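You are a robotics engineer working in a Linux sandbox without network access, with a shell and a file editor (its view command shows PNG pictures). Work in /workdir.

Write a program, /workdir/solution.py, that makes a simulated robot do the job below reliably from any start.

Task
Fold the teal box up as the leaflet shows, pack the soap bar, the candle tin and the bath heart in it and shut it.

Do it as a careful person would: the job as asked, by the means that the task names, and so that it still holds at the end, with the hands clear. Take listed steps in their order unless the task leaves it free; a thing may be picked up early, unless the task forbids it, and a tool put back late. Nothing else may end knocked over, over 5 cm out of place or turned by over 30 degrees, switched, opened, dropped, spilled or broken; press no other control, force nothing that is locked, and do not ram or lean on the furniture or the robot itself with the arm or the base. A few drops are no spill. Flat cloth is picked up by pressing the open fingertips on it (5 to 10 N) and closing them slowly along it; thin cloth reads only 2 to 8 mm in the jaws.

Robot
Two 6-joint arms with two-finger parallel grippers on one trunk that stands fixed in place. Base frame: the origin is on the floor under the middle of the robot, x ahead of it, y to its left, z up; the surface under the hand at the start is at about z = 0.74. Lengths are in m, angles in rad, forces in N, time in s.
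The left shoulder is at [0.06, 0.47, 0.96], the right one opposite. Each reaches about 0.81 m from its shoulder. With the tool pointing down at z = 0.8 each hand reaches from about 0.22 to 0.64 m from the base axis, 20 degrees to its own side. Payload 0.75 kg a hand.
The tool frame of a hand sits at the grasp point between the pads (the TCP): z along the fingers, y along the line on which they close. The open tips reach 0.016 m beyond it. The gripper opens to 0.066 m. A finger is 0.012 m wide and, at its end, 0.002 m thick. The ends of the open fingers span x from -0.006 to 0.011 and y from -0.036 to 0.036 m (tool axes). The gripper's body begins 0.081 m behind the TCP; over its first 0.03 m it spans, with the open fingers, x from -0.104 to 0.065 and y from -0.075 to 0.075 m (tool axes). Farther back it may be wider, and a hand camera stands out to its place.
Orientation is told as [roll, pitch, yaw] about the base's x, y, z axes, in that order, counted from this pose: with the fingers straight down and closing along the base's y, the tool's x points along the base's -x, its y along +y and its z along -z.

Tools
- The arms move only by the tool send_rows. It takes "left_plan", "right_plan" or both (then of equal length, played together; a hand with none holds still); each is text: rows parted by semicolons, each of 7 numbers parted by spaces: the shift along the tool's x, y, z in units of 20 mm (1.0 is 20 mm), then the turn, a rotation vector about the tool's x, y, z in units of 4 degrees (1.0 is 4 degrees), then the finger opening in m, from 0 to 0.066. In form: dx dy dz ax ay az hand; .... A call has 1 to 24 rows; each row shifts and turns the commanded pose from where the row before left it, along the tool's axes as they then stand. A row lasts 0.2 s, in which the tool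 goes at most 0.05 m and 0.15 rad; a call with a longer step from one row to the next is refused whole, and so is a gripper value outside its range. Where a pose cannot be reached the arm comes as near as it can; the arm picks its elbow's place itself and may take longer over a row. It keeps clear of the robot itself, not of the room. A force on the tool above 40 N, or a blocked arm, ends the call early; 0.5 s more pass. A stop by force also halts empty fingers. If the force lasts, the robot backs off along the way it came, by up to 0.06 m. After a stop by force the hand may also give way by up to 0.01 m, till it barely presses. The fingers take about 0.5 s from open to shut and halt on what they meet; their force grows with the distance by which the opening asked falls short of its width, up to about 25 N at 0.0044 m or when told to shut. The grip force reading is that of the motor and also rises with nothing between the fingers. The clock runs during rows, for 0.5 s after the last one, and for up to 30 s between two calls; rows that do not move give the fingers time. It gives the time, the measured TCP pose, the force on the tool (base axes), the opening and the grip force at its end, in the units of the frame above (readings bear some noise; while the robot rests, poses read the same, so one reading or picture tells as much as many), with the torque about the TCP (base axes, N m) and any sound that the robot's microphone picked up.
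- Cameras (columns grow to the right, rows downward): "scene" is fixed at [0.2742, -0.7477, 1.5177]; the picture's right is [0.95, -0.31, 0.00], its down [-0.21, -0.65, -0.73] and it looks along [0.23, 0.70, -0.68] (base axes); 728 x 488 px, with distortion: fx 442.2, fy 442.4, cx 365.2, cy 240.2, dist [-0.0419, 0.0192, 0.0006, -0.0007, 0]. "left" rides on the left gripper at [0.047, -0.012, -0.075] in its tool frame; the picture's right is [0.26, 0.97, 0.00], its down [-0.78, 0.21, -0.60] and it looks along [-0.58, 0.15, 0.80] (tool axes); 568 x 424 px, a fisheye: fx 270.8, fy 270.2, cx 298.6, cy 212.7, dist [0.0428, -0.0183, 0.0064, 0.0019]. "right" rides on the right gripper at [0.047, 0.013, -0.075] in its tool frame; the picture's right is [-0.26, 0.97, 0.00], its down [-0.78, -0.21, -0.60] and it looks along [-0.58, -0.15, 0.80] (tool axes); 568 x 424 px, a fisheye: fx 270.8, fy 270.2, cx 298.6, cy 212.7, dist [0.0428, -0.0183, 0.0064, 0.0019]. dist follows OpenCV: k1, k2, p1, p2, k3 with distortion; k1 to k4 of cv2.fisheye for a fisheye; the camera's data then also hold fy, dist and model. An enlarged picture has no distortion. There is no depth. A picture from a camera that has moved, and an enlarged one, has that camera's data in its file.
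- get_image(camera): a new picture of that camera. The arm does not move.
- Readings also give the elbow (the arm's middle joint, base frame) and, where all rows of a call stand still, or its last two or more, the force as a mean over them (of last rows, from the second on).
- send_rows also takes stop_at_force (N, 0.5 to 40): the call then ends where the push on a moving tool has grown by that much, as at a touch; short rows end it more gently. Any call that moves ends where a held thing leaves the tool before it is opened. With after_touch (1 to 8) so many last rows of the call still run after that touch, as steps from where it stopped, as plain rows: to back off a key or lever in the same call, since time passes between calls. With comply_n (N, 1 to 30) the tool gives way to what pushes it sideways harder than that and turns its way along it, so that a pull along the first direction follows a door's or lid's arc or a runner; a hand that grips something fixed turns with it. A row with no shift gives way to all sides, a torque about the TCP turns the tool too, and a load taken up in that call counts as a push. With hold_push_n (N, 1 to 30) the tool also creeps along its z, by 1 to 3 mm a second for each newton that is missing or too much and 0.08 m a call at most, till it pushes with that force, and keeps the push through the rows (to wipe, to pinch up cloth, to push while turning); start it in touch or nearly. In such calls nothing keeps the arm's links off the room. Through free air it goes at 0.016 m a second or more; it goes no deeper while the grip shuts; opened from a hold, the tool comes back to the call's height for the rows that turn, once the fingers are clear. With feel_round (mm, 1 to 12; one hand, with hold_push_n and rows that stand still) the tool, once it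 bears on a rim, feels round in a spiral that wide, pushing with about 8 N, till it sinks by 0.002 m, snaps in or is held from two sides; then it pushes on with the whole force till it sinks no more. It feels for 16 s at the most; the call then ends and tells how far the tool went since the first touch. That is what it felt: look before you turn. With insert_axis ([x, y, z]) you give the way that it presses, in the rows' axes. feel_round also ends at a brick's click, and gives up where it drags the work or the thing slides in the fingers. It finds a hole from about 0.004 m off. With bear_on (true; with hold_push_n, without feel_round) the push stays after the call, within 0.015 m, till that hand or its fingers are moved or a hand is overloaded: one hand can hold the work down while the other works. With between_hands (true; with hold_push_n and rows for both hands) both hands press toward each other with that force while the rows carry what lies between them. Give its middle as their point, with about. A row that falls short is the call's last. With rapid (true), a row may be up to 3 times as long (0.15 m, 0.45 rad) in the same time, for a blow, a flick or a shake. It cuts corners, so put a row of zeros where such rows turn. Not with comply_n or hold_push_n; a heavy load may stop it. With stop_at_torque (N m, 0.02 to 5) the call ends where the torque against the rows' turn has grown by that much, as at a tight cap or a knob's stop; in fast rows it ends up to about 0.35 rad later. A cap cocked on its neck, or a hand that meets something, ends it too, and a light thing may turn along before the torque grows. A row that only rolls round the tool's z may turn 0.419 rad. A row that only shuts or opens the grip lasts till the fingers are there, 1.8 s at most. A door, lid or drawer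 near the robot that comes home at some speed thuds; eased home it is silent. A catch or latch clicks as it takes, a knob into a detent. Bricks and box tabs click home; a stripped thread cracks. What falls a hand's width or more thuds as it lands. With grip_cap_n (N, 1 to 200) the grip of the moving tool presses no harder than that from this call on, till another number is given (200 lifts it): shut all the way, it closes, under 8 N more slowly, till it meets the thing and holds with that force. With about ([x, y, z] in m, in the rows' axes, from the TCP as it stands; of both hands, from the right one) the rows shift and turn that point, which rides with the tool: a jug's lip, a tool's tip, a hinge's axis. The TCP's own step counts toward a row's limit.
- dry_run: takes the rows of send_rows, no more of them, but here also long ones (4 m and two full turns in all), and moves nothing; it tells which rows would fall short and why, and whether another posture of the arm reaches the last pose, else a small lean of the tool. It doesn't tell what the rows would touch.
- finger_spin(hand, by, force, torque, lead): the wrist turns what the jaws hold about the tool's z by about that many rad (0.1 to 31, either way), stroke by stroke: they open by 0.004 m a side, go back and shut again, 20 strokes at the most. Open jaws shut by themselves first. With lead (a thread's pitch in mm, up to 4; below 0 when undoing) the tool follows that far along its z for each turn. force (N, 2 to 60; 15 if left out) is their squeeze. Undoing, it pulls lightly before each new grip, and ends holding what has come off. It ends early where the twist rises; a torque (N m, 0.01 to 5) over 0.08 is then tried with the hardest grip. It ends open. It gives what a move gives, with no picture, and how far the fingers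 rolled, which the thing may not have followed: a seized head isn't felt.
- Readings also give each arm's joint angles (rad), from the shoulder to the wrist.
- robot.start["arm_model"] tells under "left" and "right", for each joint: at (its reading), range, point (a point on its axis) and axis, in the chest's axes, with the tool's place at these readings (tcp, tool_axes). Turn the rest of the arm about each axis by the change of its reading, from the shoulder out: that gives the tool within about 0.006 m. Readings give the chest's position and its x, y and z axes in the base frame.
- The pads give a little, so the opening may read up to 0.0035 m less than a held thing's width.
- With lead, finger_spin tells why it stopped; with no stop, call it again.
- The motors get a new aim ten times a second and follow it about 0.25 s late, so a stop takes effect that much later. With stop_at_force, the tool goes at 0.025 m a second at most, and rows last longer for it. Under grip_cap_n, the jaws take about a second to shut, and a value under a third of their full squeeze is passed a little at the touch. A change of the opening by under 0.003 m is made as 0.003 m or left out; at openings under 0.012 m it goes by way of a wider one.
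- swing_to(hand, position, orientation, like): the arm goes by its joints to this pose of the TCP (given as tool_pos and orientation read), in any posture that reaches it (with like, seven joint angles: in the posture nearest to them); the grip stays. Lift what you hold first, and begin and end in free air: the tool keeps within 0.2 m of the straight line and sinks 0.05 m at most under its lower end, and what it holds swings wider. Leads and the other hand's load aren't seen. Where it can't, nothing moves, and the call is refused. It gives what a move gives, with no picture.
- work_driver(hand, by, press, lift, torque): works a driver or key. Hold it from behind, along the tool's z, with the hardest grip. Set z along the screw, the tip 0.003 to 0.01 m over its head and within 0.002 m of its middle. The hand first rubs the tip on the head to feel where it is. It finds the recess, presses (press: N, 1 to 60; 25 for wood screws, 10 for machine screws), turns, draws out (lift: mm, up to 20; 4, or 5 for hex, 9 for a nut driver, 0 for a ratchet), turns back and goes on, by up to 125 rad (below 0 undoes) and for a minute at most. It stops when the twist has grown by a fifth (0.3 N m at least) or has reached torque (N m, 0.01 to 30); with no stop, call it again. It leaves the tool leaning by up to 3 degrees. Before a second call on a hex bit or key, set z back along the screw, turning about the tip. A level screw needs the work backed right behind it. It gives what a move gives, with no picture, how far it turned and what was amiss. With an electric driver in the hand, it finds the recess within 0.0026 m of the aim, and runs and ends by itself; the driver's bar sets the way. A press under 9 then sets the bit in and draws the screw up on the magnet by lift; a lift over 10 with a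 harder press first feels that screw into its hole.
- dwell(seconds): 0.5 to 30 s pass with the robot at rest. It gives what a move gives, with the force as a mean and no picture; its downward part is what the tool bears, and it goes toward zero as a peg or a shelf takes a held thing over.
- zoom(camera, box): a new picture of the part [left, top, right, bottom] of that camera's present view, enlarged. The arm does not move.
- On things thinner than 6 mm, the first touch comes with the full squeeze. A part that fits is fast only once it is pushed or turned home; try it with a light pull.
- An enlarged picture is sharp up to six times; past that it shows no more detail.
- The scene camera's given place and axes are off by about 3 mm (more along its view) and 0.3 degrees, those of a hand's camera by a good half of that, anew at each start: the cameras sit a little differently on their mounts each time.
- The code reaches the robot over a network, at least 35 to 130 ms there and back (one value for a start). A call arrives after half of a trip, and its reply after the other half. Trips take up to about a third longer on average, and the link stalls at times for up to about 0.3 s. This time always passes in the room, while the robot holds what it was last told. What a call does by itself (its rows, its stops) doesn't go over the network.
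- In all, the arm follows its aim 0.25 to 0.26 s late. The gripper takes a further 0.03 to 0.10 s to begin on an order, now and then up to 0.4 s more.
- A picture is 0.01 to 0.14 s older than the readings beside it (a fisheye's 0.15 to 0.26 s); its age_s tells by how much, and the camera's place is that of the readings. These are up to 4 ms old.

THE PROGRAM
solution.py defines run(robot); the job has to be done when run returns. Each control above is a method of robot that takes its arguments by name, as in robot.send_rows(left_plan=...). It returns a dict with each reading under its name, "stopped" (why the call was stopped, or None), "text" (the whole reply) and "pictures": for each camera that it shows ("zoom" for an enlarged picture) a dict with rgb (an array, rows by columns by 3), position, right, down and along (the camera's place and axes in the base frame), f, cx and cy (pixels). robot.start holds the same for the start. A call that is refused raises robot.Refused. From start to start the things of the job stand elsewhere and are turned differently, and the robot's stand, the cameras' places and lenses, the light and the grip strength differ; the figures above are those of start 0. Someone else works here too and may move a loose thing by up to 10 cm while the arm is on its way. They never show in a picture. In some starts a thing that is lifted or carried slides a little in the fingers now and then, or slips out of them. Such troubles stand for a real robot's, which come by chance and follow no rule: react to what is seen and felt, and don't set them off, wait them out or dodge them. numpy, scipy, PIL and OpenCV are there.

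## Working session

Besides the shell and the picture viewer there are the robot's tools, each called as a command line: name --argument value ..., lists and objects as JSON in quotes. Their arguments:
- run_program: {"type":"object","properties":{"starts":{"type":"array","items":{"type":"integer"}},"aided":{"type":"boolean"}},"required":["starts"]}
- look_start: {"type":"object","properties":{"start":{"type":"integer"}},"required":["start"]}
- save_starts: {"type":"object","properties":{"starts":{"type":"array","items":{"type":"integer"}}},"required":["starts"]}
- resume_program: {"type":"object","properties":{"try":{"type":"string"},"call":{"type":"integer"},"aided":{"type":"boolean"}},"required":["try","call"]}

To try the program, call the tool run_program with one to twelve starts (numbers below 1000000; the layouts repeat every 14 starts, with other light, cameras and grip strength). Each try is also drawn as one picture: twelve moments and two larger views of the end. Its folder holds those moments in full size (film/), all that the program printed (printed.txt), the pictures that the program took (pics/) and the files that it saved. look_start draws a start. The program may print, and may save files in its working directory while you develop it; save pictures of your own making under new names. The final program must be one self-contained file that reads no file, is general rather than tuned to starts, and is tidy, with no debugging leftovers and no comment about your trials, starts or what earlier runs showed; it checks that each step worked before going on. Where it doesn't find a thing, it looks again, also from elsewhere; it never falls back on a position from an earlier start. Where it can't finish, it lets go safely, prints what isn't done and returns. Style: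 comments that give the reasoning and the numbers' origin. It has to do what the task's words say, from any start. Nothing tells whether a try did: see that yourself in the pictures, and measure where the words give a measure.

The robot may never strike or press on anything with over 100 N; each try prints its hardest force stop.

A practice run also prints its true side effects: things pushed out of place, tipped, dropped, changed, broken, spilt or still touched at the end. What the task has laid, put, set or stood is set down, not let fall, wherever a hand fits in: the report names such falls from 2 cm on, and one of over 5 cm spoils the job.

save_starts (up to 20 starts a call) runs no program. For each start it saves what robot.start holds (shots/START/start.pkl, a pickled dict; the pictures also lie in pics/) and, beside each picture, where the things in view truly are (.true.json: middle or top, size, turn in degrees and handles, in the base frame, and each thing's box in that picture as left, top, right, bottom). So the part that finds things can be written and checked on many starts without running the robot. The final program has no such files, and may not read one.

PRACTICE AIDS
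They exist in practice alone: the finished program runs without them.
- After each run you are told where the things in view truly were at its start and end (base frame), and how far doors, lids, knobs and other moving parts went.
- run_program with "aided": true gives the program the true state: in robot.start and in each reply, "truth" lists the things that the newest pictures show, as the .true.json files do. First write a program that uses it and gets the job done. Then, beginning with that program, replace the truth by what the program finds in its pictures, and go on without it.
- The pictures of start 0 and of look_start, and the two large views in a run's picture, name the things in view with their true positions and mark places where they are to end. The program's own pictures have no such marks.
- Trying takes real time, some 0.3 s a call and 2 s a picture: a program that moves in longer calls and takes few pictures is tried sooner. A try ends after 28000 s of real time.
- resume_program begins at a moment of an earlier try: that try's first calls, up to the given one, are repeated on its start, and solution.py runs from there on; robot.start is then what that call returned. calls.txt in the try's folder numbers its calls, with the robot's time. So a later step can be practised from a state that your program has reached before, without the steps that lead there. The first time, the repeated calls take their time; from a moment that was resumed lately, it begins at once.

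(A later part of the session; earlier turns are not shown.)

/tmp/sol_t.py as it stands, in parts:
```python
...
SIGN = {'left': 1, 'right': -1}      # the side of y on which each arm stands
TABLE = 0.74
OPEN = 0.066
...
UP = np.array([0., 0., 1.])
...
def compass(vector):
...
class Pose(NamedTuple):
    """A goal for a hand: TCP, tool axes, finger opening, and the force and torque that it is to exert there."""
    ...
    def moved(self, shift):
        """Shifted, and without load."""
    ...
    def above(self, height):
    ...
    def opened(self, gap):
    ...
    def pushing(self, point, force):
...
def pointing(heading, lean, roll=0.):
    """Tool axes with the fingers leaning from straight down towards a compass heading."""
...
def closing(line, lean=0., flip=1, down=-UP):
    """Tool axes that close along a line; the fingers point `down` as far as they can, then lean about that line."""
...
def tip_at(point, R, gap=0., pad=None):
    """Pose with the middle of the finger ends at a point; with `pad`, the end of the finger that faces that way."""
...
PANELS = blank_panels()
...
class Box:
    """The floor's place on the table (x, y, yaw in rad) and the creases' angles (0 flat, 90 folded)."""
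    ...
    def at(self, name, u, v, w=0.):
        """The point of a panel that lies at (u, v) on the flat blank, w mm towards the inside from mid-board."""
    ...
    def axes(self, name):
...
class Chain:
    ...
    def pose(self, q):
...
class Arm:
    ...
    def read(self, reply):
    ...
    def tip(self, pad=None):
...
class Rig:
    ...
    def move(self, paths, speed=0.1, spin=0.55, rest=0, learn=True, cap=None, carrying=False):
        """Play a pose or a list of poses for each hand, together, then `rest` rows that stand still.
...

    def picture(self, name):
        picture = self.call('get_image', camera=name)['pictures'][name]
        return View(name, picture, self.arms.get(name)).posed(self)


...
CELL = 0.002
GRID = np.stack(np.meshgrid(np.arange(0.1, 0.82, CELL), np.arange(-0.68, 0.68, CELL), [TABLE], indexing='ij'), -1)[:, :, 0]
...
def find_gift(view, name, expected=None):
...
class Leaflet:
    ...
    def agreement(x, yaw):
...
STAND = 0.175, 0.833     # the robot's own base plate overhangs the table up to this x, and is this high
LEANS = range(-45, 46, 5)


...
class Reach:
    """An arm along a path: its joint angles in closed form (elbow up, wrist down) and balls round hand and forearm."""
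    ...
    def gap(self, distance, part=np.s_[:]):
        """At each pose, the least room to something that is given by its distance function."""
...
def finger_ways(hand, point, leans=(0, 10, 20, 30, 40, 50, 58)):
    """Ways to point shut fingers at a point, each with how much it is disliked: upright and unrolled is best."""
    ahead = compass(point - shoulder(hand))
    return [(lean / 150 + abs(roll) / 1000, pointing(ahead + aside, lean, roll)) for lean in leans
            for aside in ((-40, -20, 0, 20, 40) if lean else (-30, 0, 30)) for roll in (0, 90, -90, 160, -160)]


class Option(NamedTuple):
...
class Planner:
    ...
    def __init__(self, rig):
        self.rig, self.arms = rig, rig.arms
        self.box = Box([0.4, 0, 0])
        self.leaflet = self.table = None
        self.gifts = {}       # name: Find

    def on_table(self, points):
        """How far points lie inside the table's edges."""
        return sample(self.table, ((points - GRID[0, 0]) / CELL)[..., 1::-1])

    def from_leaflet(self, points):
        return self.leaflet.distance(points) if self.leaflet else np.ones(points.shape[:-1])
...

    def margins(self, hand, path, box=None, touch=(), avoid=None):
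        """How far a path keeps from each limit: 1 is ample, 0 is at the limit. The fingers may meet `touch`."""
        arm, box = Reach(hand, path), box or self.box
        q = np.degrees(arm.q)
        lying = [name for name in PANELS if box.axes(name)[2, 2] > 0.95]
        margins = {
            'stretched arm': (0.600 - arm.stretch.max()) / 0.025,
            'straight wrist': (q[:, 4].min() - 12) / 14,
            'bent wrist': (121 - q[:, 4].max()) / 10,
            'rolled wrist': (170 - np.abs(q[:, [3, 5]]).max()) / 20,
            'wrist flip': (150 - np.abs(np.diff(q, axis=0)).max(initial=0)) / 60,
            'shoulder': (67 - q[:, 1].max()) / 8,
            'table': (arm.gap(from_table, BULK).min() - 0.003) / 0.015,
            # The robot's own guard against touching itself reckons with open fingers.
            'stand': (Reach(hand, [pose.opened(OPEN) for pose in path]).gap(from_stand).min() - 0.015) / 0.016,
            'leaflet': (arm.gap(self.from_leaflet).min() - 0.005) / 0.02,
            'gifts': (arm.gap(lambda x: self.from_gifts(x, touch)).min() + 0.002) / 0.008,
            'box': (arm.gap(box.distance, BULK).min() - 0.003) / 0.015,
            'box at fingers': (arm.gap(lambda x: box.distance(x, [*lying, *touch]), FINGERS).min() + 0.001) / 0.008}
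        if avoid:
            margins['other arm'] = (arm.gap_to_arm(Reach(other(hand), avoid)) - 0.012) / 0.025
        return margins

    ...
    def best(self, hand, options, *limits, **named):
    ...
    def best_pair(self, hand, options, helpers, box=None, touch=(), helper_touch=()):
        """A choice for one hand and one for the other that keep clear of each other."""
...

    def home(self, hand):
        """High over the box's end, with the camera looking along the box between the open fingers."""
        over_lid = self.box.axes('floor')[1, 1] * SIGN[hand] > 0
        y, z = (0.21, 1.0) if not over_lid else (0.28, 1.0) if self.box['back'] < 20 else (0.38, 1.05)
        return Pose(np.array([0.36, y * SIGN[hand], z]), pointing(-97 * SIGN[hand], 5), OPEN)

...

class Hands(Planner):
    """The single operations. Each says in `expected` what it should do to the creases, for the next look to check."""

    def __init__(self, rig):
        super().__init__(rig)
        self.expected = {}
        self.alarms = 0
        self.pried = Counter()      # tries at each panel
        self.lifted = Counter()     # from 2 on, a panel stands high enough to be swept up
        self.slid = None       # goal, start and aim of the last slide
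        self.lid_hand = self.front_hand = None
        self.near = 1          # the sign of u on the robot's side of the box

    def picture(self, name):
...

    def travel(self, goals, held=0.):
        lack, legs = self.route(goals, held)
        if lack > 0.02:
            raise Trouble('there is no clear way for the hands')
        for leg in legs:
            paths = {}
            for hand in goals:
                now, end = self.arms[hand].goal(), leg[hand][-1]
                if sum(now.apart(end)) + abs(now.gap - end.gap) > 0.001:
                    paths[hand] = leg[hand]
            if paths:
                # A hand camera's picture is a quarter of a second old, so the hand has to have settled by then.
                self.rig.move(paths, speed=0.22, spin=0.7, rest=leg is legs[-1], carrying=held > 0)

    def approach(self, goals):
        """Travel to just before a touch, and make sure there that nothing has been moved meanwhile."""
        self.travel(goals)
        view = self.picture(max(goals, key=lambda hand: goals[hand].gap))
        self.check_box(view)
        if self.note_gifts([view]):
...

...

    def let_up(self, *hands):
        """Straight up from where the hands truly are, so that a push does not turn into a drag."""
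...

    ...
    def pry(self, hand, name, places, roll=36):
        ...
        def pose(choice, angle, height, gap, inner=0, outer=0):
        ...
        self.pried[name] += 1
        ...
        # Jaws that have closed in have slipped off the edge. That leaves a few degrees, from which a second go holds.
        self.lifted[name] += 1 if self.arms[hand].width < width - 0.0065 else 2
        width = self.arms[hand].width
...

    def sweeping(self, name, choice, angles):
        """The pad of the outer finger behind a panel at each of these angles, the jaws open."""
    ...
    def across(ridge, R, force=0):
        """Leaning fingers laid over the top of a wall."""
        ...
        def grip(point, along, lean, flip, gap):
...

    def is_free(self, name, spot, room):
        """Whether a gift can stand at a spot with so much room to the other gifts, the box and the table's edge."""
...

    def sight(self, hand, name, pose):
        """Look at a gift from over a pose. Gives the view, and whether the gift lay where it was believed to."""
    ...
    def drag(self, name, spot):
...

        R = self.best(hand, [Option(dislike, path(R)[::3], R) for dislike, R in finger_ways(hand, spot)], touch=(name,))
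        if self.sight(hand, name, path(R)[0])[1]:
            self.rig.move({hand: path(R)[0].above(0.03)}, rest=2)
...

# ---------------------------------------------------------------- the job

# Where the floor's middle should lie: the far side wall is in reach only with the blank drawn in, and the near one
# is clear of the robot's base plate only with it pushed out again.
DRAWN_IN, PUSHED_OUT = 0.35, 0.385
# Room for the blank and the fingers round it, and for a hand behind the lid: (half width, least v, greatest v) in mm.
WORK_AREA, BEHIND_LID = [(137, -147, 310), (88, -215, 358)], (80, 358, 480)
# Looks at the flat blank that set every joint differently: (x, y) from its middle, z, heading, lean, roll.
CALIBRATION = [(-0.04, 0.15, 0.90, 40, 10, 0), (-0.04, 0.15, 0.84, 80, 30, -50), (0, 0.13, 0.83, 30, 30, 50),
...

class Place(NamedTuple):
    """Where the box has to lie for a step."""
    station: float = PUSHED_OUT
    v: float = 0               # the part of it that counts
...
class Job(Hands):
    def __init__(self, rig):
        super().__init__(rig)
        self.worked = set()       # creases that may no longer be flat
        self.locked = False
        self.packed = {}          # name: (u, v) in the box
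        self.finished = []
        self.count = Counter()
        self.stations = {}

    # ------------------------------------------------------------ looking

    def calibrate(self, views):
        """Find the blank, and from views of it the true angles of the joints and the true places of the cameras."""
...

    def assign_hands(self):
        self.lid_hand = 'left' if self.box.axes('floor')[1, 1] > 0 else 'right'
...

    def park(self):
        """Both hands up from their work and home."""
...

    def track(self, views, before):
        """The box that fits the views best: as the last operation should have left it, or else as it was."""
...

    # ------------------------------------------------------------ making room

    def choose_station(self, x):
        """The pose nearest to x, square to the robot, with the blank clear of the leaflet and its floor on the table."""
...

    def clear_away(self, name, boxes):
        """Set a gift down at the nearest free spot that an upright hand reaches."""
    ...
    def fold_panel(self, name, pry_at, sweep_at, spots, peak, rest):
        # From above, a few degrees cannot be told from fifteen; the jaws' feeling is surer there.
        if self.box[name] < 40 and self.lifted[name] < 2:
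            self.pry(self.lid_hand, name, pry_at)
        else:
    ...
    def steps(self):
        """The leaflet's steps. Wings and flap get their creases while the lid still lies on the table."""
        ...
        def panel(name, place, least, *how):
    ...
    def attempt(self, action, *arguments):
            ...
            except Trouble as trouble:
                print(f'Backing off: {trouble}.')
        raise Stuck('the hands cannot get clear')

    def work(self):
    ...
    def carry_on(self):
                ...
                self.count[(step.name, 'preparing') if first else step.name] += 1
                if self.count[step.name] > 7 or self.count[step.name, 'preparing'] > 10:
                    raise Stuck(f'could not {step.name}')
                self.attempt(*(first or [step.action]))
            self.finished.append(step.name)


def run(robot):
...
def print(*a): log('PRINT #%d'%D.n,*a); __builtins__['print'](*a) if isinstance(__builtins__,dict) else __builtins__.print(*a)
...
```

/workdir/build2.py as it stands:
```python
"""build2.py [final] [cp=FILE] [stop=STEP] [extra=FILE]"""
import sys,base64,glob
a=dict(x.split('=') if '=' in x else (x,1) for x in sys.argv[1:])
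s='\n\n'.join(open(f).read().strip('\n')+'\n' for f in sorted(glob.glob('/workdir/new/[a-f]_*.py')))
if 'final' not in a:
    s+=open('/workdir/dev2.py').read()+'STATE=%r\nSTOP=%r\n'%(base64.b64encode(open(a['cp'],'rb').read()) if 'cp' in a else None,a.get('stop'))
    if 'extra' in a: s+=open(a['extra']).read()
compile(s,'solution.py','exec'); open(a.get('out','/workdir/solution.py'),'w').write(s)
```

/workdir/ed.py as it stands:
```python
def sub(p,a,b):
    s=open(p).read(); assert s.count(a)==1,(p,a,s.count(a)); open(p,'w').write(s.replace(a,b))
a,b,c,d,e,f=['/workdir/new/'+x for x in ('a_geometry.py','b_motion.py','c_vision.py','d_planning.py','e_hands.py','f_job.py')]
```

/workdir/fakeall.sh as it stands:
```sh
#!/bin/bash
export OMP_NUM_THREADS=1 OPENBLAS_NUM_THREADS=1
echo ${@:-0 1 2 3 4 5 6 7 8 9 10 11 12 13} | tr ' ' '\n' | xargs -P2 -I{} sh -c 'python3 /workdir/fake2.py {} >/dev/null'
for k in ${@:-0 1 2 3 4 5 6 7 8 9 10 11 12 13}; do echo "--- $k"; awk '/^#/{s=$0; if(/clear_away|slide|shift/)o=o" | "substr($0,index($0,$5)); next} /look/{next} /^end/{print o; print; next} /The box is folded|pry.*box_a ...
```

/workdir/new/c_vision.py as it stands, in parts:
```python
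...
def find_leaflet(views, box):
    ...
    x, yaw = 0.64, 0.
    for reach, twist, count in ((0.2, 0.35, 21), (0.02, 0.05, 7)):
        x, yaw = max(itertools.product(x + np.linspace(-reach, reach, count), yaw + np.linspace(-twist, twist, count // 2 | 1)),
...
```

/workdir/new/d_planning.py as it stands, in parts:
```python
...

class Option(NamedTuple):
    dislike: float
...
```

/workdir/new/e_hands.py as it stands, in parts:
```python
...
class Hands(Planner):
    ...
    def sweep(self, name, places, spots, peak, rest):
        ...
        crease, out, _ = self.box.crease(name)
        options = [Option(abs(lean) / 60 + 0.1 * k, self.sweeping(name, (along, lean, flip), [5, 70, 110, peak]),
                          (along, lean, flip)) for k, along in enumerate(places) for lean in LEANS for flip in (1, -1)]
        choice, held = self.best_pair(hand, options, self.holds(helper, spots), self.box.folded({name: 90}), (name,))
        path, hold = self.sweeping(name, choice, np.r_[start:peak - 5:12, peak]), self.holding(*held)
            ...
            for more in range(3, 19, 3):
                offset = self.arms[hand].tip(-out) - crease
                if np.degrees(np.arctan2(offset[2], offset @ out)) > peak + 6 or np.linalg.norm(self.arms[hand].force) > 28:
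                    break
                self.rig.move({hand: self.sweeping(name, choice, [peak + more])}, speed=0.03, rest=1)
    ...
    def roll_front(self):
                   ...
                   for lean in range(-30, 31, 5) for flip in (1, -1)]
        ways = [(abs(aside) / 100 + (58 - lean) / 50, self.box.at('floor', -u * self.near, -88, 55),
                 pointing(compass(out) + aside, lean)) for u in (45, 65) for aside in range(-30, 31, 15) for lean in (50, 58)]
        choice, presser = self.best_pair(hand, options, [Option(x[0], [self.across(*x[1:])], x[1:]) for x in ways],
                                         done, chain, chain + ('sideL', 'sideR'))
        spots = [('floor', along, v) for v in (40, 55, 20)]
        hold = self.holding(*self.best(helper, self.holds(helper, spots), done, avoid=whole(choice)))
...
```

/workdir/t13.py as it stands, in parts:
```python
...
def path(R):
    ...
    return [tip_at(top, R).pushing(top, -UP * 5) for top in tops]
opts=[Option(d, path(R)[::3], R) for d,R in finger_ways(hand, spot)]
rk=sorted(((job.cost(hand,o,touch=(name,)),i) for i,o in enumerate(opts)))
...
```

```bash
cd /workdir && cp -r new new_062 && cat > r1.py <<'EOF'
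from ed import *
import re
def cut(p,start,end):
    s=open(p).read(); assert s.count(start)==1,(start,s.count(start)); i=s.index(start); j=s.index(end,i+len(start))
    open(p,'w').write(s[:i]+s[j:]); return s[i:j]
# ---- pieces out of Hands and Job
picture=cut(e,'    def picture(self, name):','    def travel(')
travel=cut(e,'    def travel(','    def approach(')
approach=cut(e,'    def approach(','    def let_up(')
is_free=cut(e,'    def is_free(','    def sight(')
looking=cut(f,'    # ------------------------------------------------------------ looking\n\n','    # ------------------------------------------------------------ making room')
looking=looking.split('\n\n',1)[1]
stations=cut(f,'    def choose_station(','    def clear_away(')
i=looking.index('    def assign_hands'); j=looking.index('    def park'); k=looking.index('    def track')
assign,park=looking[i:j],looking[j:k]; looking=looking[:i]+looking[k:]
consts=cut(f,"# Where the floor's middle should lie","\n\nclass Place")
i=consts.index('# Looks at the flat blank'); where,looks=consts[:i],consts[i:]
sub(f,"# ---------------------------------------------------------------- the job\n\n\n\nclass Place","# ---------------------------------------------------------------- the job\n\nclass Place")
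sub(f,'''        self.worked = set()       # creases that may no longer be flat
        self.locked = False
        self.packed = {}          # name: (u, v) in the box
        self.finished = []
        self.count = Counter()
        self.stations = {}
''','''        self.finished = []
        self.count = Counter()
''')
sub(d,"LEANS = range(-45, 46, 5)\n","LEANS = range(-45, 46, 5)\n"+where)
sub(d,'''        self.gifts = {}       # name: Find
''','''        self.gifts = {}       # name: Find
        self.lid_hand = self.front_hand = None
        self.near = 1         # the sign of u on the robot's side of the box
        self.stations = {}
        self.wary = 0.        # extra room for the base plate

'''+assign.rstrip('\n')+'\n')
sub(d,"    def margins(self","    # ------------------------------------------------------------ room on the table\n\n"+stations+is_free+"    # ------------------------------------------------------------ choosing among poses\n\n    def margins(self")
sub(d,"    def home(self, hand):","    # ------------------------------------------------------------ through the air\n\n    def home(self, hand):")
open(d,'a').write('\n'+travel+park.rstrip('\n')+'\n')
s=open(d).read().replace('\n\n\n    def travel','\n\n    def travel'); open(d,'w').write(s)
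open('new/d_watching.py','w').write('''# ---------------------------------------------------------------- keeping track

'''+looks+'''

class Watcher(Planner):
    """Keeps what is believed about the box and the gifts in step with the pictures."""

    def __init__(self, rig):
        super().__init__(rig)
        self.expected = {}        # what the last operation should have done to the creases
        self.worked = set()       # creases that may no longer be flat
        self.locked = False       # whether the front wall's tabs are in their slots
        self.packed = {}          # name: (u, v) in the box
        self.alarms = 0

'''+picture+looking+approach.rstrip('\n')+'\n')
sub(e,'class Hands(Planner):','class Hands(Watcher):')
sub(e,'''        self.expected = {}
        self.alarms = 0
        self.pried = Counter()      # tries at each panel
        self.lifted = Counter()     # from 2 on, a panel stands high enough to be swept up
        self.slid = None       # goal, start and aim of the last slide
        self.lid_hand = self.front_hand = None
        self.near = 1          # the sign of u on the robot's side of the box
''','''        self.pried = Counter()      # tries at each panel
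        self.lifted = Counter()     # since it was last swept: 1 for each pry that slipped, 3 for one that held
        self.slid = None            # goal, start and aim of the last slide
''')
sub(e,"self.lifted[name] += 1 if self.arms[hand].width < width - 0.0065 else 2","self.lifted[name] += 1 if self.arms[hand].width < width - 0.0055 else 3")
sub(f,'''        # From above, a few degrees cannot be told from fifteen; the jaws' feeling is surer there.
        if self.box[name] < 40 and self.lifted[name] < 2:
''','''        # From above, a few degrees are hard to tell from fifteen, so there the jaws' feeling counts too.
        if self.lifted[name] < 3 and self.box[name] < (12 if self.lifted[name] else 40):
''')
sub(f,"if self.count[step.name] > 7 or self.count[step.name, 'preparing'] > 10:","if max(self.count[step.name], self.count[step.name, 'preparing']) > 12:")
sub(f,"            self.finished.append(step.name)\n","            self.finished.append(step.name)\n            self.wary = 0.\n")
sub(f,'''                print(f'Backing off: {trouble}.')
''','''                print(f'Backing off: {trouble}.')
                self.wary += 0.006 * ('out of reach' in str(trouble))
''')
sub(d,'''            'stand': (Reach(hand, [pose.opened(OPEN) for pose in path]).gap(from_stand).min() - 0.015) / 0.016,
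''','''            'stand': (wide.gap(from_stand).min() - 0.015 - self.wary) / 0.016,
''')
sub(d,"        arm, box = Reach(hand, path), box or self.box\n","        arm, wide, box = Reach(hand, path), Reach(hand, [pose.opened(OPEN) for pose in path]), box or self.box\n")
sub(d,"return [(lean / 150 + abs(roll) / 1000,","return [(abs(lean) / 150 + abs(roll) / 1000,")
sub(e,'''        R = self.best(hand, [Option(dislike, path(R)[::3], R) for dislike, R in finger_ways(hand, spot)], touch=(name,))
''','''        # Close by the base plate the fingers have to lean back towards the robot.
        ways = finger_ways(hand, spot, range(-30, 51, 10))
        R = self.best(hand, [Option(dislike, path(R)[::3], R) for dislike, R in ways], touch=(name,))
''')
EOF
python3 r1.py && echo "w='/workdir/new/d_watching.py'" >> ed.py && python3 build2.py final out=/tmp/fin.py && awk 'length>120{print FILENAME":"FNR": "$0}' new/*.py | cut -c1-190; python3 -m pyflakes /tmp/fin.py 2>&1 | head; sed -i 's/finger_ways(hand, spot)/finger_ways(hand, spot, range(-30,51,10))/; s/^job,n=\(.*\)$/job,n=\1; job.wary=0/; s/rk\[:12\]/rk[:4]/' t13.py; python3 t13.py | tail -4
```

```text
new/c_vision.py:343: GRID = np.stack(np.meshgrid(np.arange(0.1, 0.82, CELL), np.arange(-0.68, 0.68, CELL), [TABLE], indexing='ij'), -1)[:, :, 0]
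new/c_vision.py:379:         colour = (red - blue > 0.17 * red + 0.11) & (red - green > 0.12 * red + 0.02) & (green - blue > 0.25 * (red - blue))
new/c_vision.py:489:         x, yaw = max(itertools.product(x + np.linspace(-reach, reach, count), yaw + np.linspace(-twist, twist, count // 2 | 1)),
new/d_planning.py:121:         """The pose nearest to x, square to the robot, with the blank clear of the leaflet and its floor on the table."""
new/d_planning.py:125:         shape = Box([0, 0, 0], {'side' + far: 90, 'front ear' + far: -40, 'back ear' + far: -40} if x > DRAWN_IN else {})
new/d_watching.py:119:         self.travel({hand: Pose(np.array([x, s * y, z]), pointing(-s * heading, lean), OPEN) for hand, s in SIGN.items()})
new/d_watching.py:126:             finds = [x for x in (find_gift(view, name) for view in views) if x and (x.range < 0.45 or name not in self.gifts)]
new/e_hands.py:63:         paths = [(abs(lean) / 60, [tip_at(box.at('floor', u, -88, 33), closing(box.axes('floor')[:, 1], lean, flip), 0.04)
new/e_hands.py:98:         options = [Option(abs(lean) / 20 + 0.1 * k, [pose((along, lean, flip), x, 0, wide) for x in (0, roll / 2, roll)],
new/e_hands.py:116:         self.rig.move({hand: [pose(choice, roll, 0, width, 8).opened(tight), pose(choice, roll, 0.002, width + 0.003, 3),
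new/e_hands.py:158:                 if np.degrees(np.arctan2(offset[2], offset @ out)) > peak + 6 or np.linalg.norm(self.arms[hand].force) > 28:
new/e_hands.py:163:         self.rig.move({hand: back + [back[-1].moved(out * 0.012), back[-1].moved(out * 0.012 + UP * 0.04)]}, learn=False)
new/e_hands.py:262:                  pointing(compass(out) + aside, lean)) for u in (45, 65) for aside in range(-30, 31, 15) for lean in (50, 58)]
new/e_hands.py:292:             self.rig.move({hand: pose.moved(-out * inward).opened(gap).pushing(pose.p, -UP * pull)}, rest=5, learn=False)
new/e_hands.py:326:             return [tip_at(box.at('flap', 0, 337), closing(box.axes('flap')[:, 2], *choice, -box.axes('flap')[:, 1]), gap)
new/e_hands.py:368:         clamps = [(abs(aside) / 100 + (58 - lean) / 50, self.across(ridge, pointing(compass(-ahead) + aside, lean, roll), 18))
new/e_hands.py:395:         return tip_at(on_flap, closing(line, 0, flip), gap, line).pushing(on_flap, box.axes('flap')[:, 2] * 3 * (flap > 80))
new/e_hands.py:460:                 take, put = grip(found.point, taken, lean, flip, OPEN), grip(place, laid, lean, flip, gift.width + 0.008)
new/e_hands.py:494:         """Slide a gift with a fingertip on its top; shut fingers reach further than jaws that have to be square to it."""
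new/f_job.py:31:         spots = sorted((spot for spot in GRID[::8, ::8].reshape(-1, 3) if 0.22 < np.linalg.norm((spot - base)[:2]) < 0.56),
new/f_job.py:77:         """Loose, the three creases spring back by far more than these bounds; but friction may hold them for a while."""
new/f_job.py:116:         steps = [panel('side' + side, place, 85, pry_at, [20, 40], [('floor', 45 * inward[side], v) for v in (-20, -50)],
python3.13: No module named pyflakes
0.13 0.13 z [-0.34, 0.04, -0.94] x [-0.93, 0.12, 0.34] {}
0.13 0.13 z [-0.33, -0.07, -0.94] x [-0.92, -0.2, 0.34] {}
0.14 0.13 z [-0.3, 0.16, -0.94] x [-0.83, 0.43, 0.34] {'stand': np.float64(0.94)}
0.15 0.07 z [-0.17, -0.04, -0.98] x [-0.96, -0.21, 0.17] {'stand': np.float64(0.7)}
```

```bash
cd /workdir && cat > r2.py <<'EOF'
from ed import *
sub(c,"GRID = np.stack(np.meshgrid(np.arange(0.1, 0.82, CELL), np.arange(-0.68, 0.68, CELL), [TABLE], indexing='ij'), -1)[:, :, 0]",
"GRID = np.stack(np.broadcast_arrays(np.arange(0.1, 0.82, CELL)[:, None], np.arange(-0.68, 0.68, CELL), TABLE), -1)")
sub(c,"        colour = (red - blue > 0.17 * red + 0.11) & (red - green > 0.12 * red + 0.02) & (green - blue > 0.25 * (red - blue))",
"""        colour = ((red - blue > 0.17 * red + 0.11) & (red - green > 0.12 * red + 0.02)
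                  & (green - blue > 0.25 * (red - blue)))""")
sub(c,"""        x, yaw = max(itertools.product(x + np.linspace(-reach, reach, count), yaw + np.linspace(-twist, twist, count // 2 | 1)),
                     key=lambda plane: agreement(*plane)[0].sum())
""","""        planes = itertools.product(x + np.linspace(-reach, reach, places), yaw + np.linspace(-twist, twist, turns))
        x, yaw = max(planes, key=lambda plane: agreement(*plane)[0].sum())
""")
sub(c,"for reach, twist, count in ((0.2, 0.35, 21), (0.02, 0.05, 7)):","for reach, places, twist, turns in ((0.2, 21, 0.35, 11), (0.02, 7, 0.05, 3)):")
sub(d,'"""The pose nearest to x, square to the robot, with the blank clear of the leaflet and its floor on the table."""','"""The pose nearest to x, square to the robot, with the blank clear of the leaflet and well on the table."""')
sub(d,"""        shape = Box([0, 0, 0], {'side' + far: 90, 'front ear' + far: -40, 'back ear' + far: -40} if x > DRAWN_IN else {})
""","""        raised = {'side' + far: 90, 'front ear' + far: -40, 'back ear' + far: -40}
        shape = Box([0, 0, 0], raised if x > DRAWN_IN else {})
""")
sub(w,"""        self.travel({hand: Pose(np.array([x, s * y, z]), pointing(-s * heading, lean), OPEN) for hand, s in SIGN.items()})
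""","""        self.travel({hand: Pose(np.r_[x, s * y, z], pointing(-s * heading, lean), OPEN) for hand, s in SIGN.items()})
""")
sub(w,"""            finds = [x for x in (find_gift(view, name) for view in views) if x and (x.range < 0.45 or name not in self.gifts)]
""","""            finds = [find_gift(view, name) for view in views]
            finds = [x for x in finds if x and (x.range < 0.45 or name not in self.gifts)]
""")
sub(e,"""        paths = [(abs(lean) / 60, [tip_at(box.at('floor', u, -88, 33), closing(box.axes('floor')[:, 1], lean, flip), 0.04)
                                   for box in boxes]) for u in (0, 45, -45) for lean in LEANS for flip in (1, -1)]
        path = self.best(hand, [Option(dislike, path, path) for dislike, path in paths], touch=PANELS)
""","""        options = []
        for u, lean, flip in itertools.product((0, 45, -45), LEANS, (1, -1)):
            path = [tip_at(box.at('floor', u, -88, 33), closing(box.axes('floor')[:, 1], lean, flip), 0.04)
                    for box in boxes]
            options.append(Option(abs(lean) / 60, path, path))
        path = self.best(hand, options, touch=PANELS)
""")
sub(d,"""class Option(NamedTuple):""","""def grip_ways(places, dear):
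    \"\"\"Ways to set the jaws across a crease, (mm along it, lean, flip); a lean of `dear` degrees is disliked by 1.\"\"\"
    return [(abs(lean) / dear + 0.1 * k, (along, lean, flip))
            for k, along in enumerate(places) for lean in LEANS for flip in (1, -1)]


class Option(NamedTuple):""")
sub(e,"""        options = [Option(abs(lean) / 20 + 0.1 * k, [pose((along, lean, flip), x, 0, wide) for x in (0, roll / 2, roll)],
                          (along, lean, flip)) for k, along in enumerate(places) for lean in LEANS for flip in (1, -1)]
""","""        options = [Option(dislike, [pose(way, angle, 0, wide) for angle in (0, roll / 2, roll)], way)
                   for dislike, way in grip_ways(places, 20)]
""")
sub(e,"""        options = [Option(abs(lean) / 60 + 0.1 * k, self.sweeping(name, (along, lean, flip), [5, 70, 110, peak]),
                          (along, lean, flip)) for k, along in enumerate(places) for lean in LEANS for flip in (1, -1)]
""","""        options = [Option(dislike, self.sweeping(name, way, [5, 70, 110, peak]), way)
                   for dislike, way in grip_ways(places, 60)]
""")
sub(e,"""        self.rig.move({hand: [pose(choice, roll, 0, width, 8).opened(tight), pose(choice, roll, 0.002, width + 0.003, 3),
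                              pose(choice, roll, 0.02, wide), pose(choice, roll, 0.07, wide)]}, speed=0.2, learn=False)
""","""        release = [pose(choice, roll, 0, width, 8).opened(tight), pose(choice, roll, 0.002, width + 0.003, 3),
                   pose(choice, roll, 0.02, wide), pose(choice, roll, 0.07, wide)]
        self.rig.move({hand: release}, speed=0.2, learn=False)
""")
sub(e,"""                offset = self.arms[hand].tip(-out) - crease
                if np.degrees(np.arctan2(offset[2], offset @ out)) > peak + 6 or np.linalg.norm(self.arms[hand].force) > 28:
""","""                offset, force = self.arms[hand].tip(-out) - crease, np.linalg.norm(self.arms[hand].force)
                if np.degrees(np.arctan2(offset[2], offset @ out)) > peak + 6 or force > 28:
""")
sub(e,"""        self.rig.move({hand: back + [back[-1].moved(out * 0.012), back[-1].moved(out * 0.012 + UP * 0.04)]}, learn=False)
""","""        clear = back[-1].moved(out * 0.012)
        self.rig.move({hand: back + [clear, clear.above(0.04)]}, learn=False)
""")
sub(e,"""        ways = [(abs(aside) / 100 + (58 - lean) / 50, self.box.at('floor', -u * self.near, -88, 55),
                 pointing(compass(out) + aside, lean)) for u in (45, 65) for aside in range(-30, 31, 15) for lean in (50, 58)]
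        choice, presser = self.best_pair(hand, options, [Option(x[0], [self.across(*x[1:])], x[1:]) for x in ways],
                                         done, chain, chain + ('sideL', 'sideR'))
""","""        ridges = [self.box.at('floor', -u * self.near, -88, 55) for u in (45, 65)]
        pressers = [Option(dislike, [self.across(ridge, R)], (ridge, R))
                    for ridge in ridges for dislike, R in flat_ways(out, [0])]
        choice, presser = self.best_pair(hand, options, pressers, done, chain, chain + ('sideL', 'sideR'))
""")
sub(d,"""def grip_ways(""","""def flat_ways(direction, rolls):
    \"\"\"Ways to lay shut fingers about along a direction, as flat as the wrist allows.\"\"\"
    return [(abs(aside) / 100 + (58 - lean) / 50, pointing(compass(direction) + aside, lean, roll))
            for aside in range(-30, 31, 15) for lean in (50, 58) for roll in rolls]


def grip_ways(""")
sub(e,"""        clamps = [(abs(aside) / 100 + (58 - lean) / 50, self.across(ridge, pointing(compass(-ahead) + aside, lean, roll), 18))
                  for aside in range(-30, 31, 15) for lean in (50, 58) for roll in (0, 45, -45, 90, -90)]
""","""        clamps = [(dislike, self.across(ridge, R, 18)) for dislike, R in flat_ways(-ahead, (0, 45, -45, 90, -90))]
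""")
sub(e,"""            self.rig.move({hand: pose.moved(-out * inward).opened(gap).pushing(pose.p, -UP * pull)}, rest=5, learn=False)
""","""            pinching = pose.moved(-out * inward).opened(gap).pushing(pose.p, -UP * pull)
            self.rig.move({hand: pinching}, rest=5, learn=False)
""")
sub(e,"""            return [tip_at(box.at('flap', 0, 337), closing(box.axes('flap')[:, 2], *choice, -box.axes('flap')[:, 1]), gap)
                    for box in boxes]
""","""            axes = [closing(box.axes('flap')[:, 2], *choice, -box.axes('flap')[:, 1]) for box in boxes]
            return [tip_at(box.at('flap', 0, 337), R, gap) for box, R in zip(boxes, axes)]
""")
sub(e,"""        return tip_at(on_flap, closing(line, 0, flip), gap, line).pushing(on_flap, box.axes('flap')[:, 2] * 3 * (flap > 80))
""","""        push = box.axes('flap')[:, 2] * 3 * (flap > 80)
        return tip_at(on_flap, closing(line, 0, flip), gap, line).pushing(on_flap, push)
""")
sub(e,"""                take, put = grip(found.point, taken, lean, flip, OPEN), grip(place, laid, lean, flip, gift.width + 0.008)
""","""                take = grip(found.point, taken, lean, flip, OPEN)
                put = grip(place, laid, lean, flip, gift.width + 0.008)
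""")
sub(e,'"""Slide a gift with a fingertip on its top; shut fingers reach further than jaws that have to be square to it."""','"""Slide a gift with a fingertip on its top, which reaches further than jaws that have to be square to it."""')
sub(f,"""        spots = sorted((spot for spot in GRID[::8, ::8].reshape(-1, 3) if 0.22 < np.linalg.norm((spot - base)[:2]) < 0.56),
                       key=lambda spot: np.linalg.norm(spot - found.point))
""","""        spots = [spot for spot in GRID[::8, ::8].reshape(-1, 3) if 0.22 < np.linalg.norm((spot - base)[:2]) < 0.56]
        spots.sort(key=lambda spot: np.linalg.norm(spot - found.point))
""")
sub(f,'"""Loose, the three creases spring back by far more than these bounds; but friction may hold them for a while."""','"""Loose, the creases spring back by far more than these bounds; but friction may hold them for a while."""')
sub(f,"""        steps = [panel('side' + side, place, 85, pry_at, [20, 40], [('floor', 45 * inward[side], v) for v in (-20, -50)],
                       142, 93) for side, place, pry_at in sides]
""","""        steps = []
        for side, place, pry_at in sides:
            spots = [('floor', 45 * inward[side], v) for v in (-20, -50)]
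            steps.append(panel('side' + side, place, 85, pry_at, [20, 40], spots, 142, 93))
""")
EOF
python3 r2.py && python3 build2.py final out=/tmp/fin.py && awk 'length>120{print FILENAME":"FNR": "$0}' new/*.py | cut -c1-190
cat > lint.py <<'EOF'
import ast,sys,re,collections
s=open('/tmp/fin.py').read(); t=ast.parse(s)
words=collections.Counter(re.findall(r'[A-Za-z_]\w*',s))
for n in ast.walk(t):
    if isinstance(n,(ast.FunctionDef,ast.ClassDef)) and words[n.name]<2 and not n.name.startswith('__'): print('unused',n.name)
    if isinstance(n,ast.FunctionDef):
        st={x.id for x in ast.walk(n) if isinstance(x,ast.Name) and isinstance(x.ctx,ast.Store)}|{a.arg for a in n.args.args}
        ld={x.id for x in ast.walk(n) if isinstance(x,ast.Name) and isinstance(x.ctx,ast.Load)}
        for v in st-ld-{'_','self'}: print('unused local',n.name,v)
for n in t.body:
    if isinstance(n,ast.Assign):
        for x in ast.walk(n):
            if isinstance(x,ast.Name) and isinstance(x.ctx,ast.Store) and words[x.id]<2: print('unused const',x.id)
    if isinstance(n,(ast.Import,ast.ImportFrom)):
        for a in n.names:
            if words[a.asname or a.name]<2: print('unused import',a.name)
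print(len(s.split('\n')),'lines')
EOF
python3 lint.py; python3 build2.py; time ./fakeall.sh 6 3
```

```text
unused run
2188 lines
--- 6
#144 roll the front wall fold_front >   plan roll_front:1675 l other_arm=0.04
#240 pack the soap bar  >   plan carry:1928 l stand=-0.50
#240 pack the soap bar  >   drag soap bar [234. 406.] [304. 406.]
 | clear_away candle tin | clear_away bath heart | slide [350.  15. 180.] | slide [385.  15. 180.]
end #312 713 s {('fold the sideL', 'preparing'): 3}
--- 3
#130 roll the front wall fold_front >   plan roll_front:1675 r other_arm=0.04
 | clear_away bath heart | slide [350. -15.   0.] | slide [385. -15.   0.]
end #295 690 s {}
real	0m17.093s
user	0m33.059s
sys	0m0.276s
```

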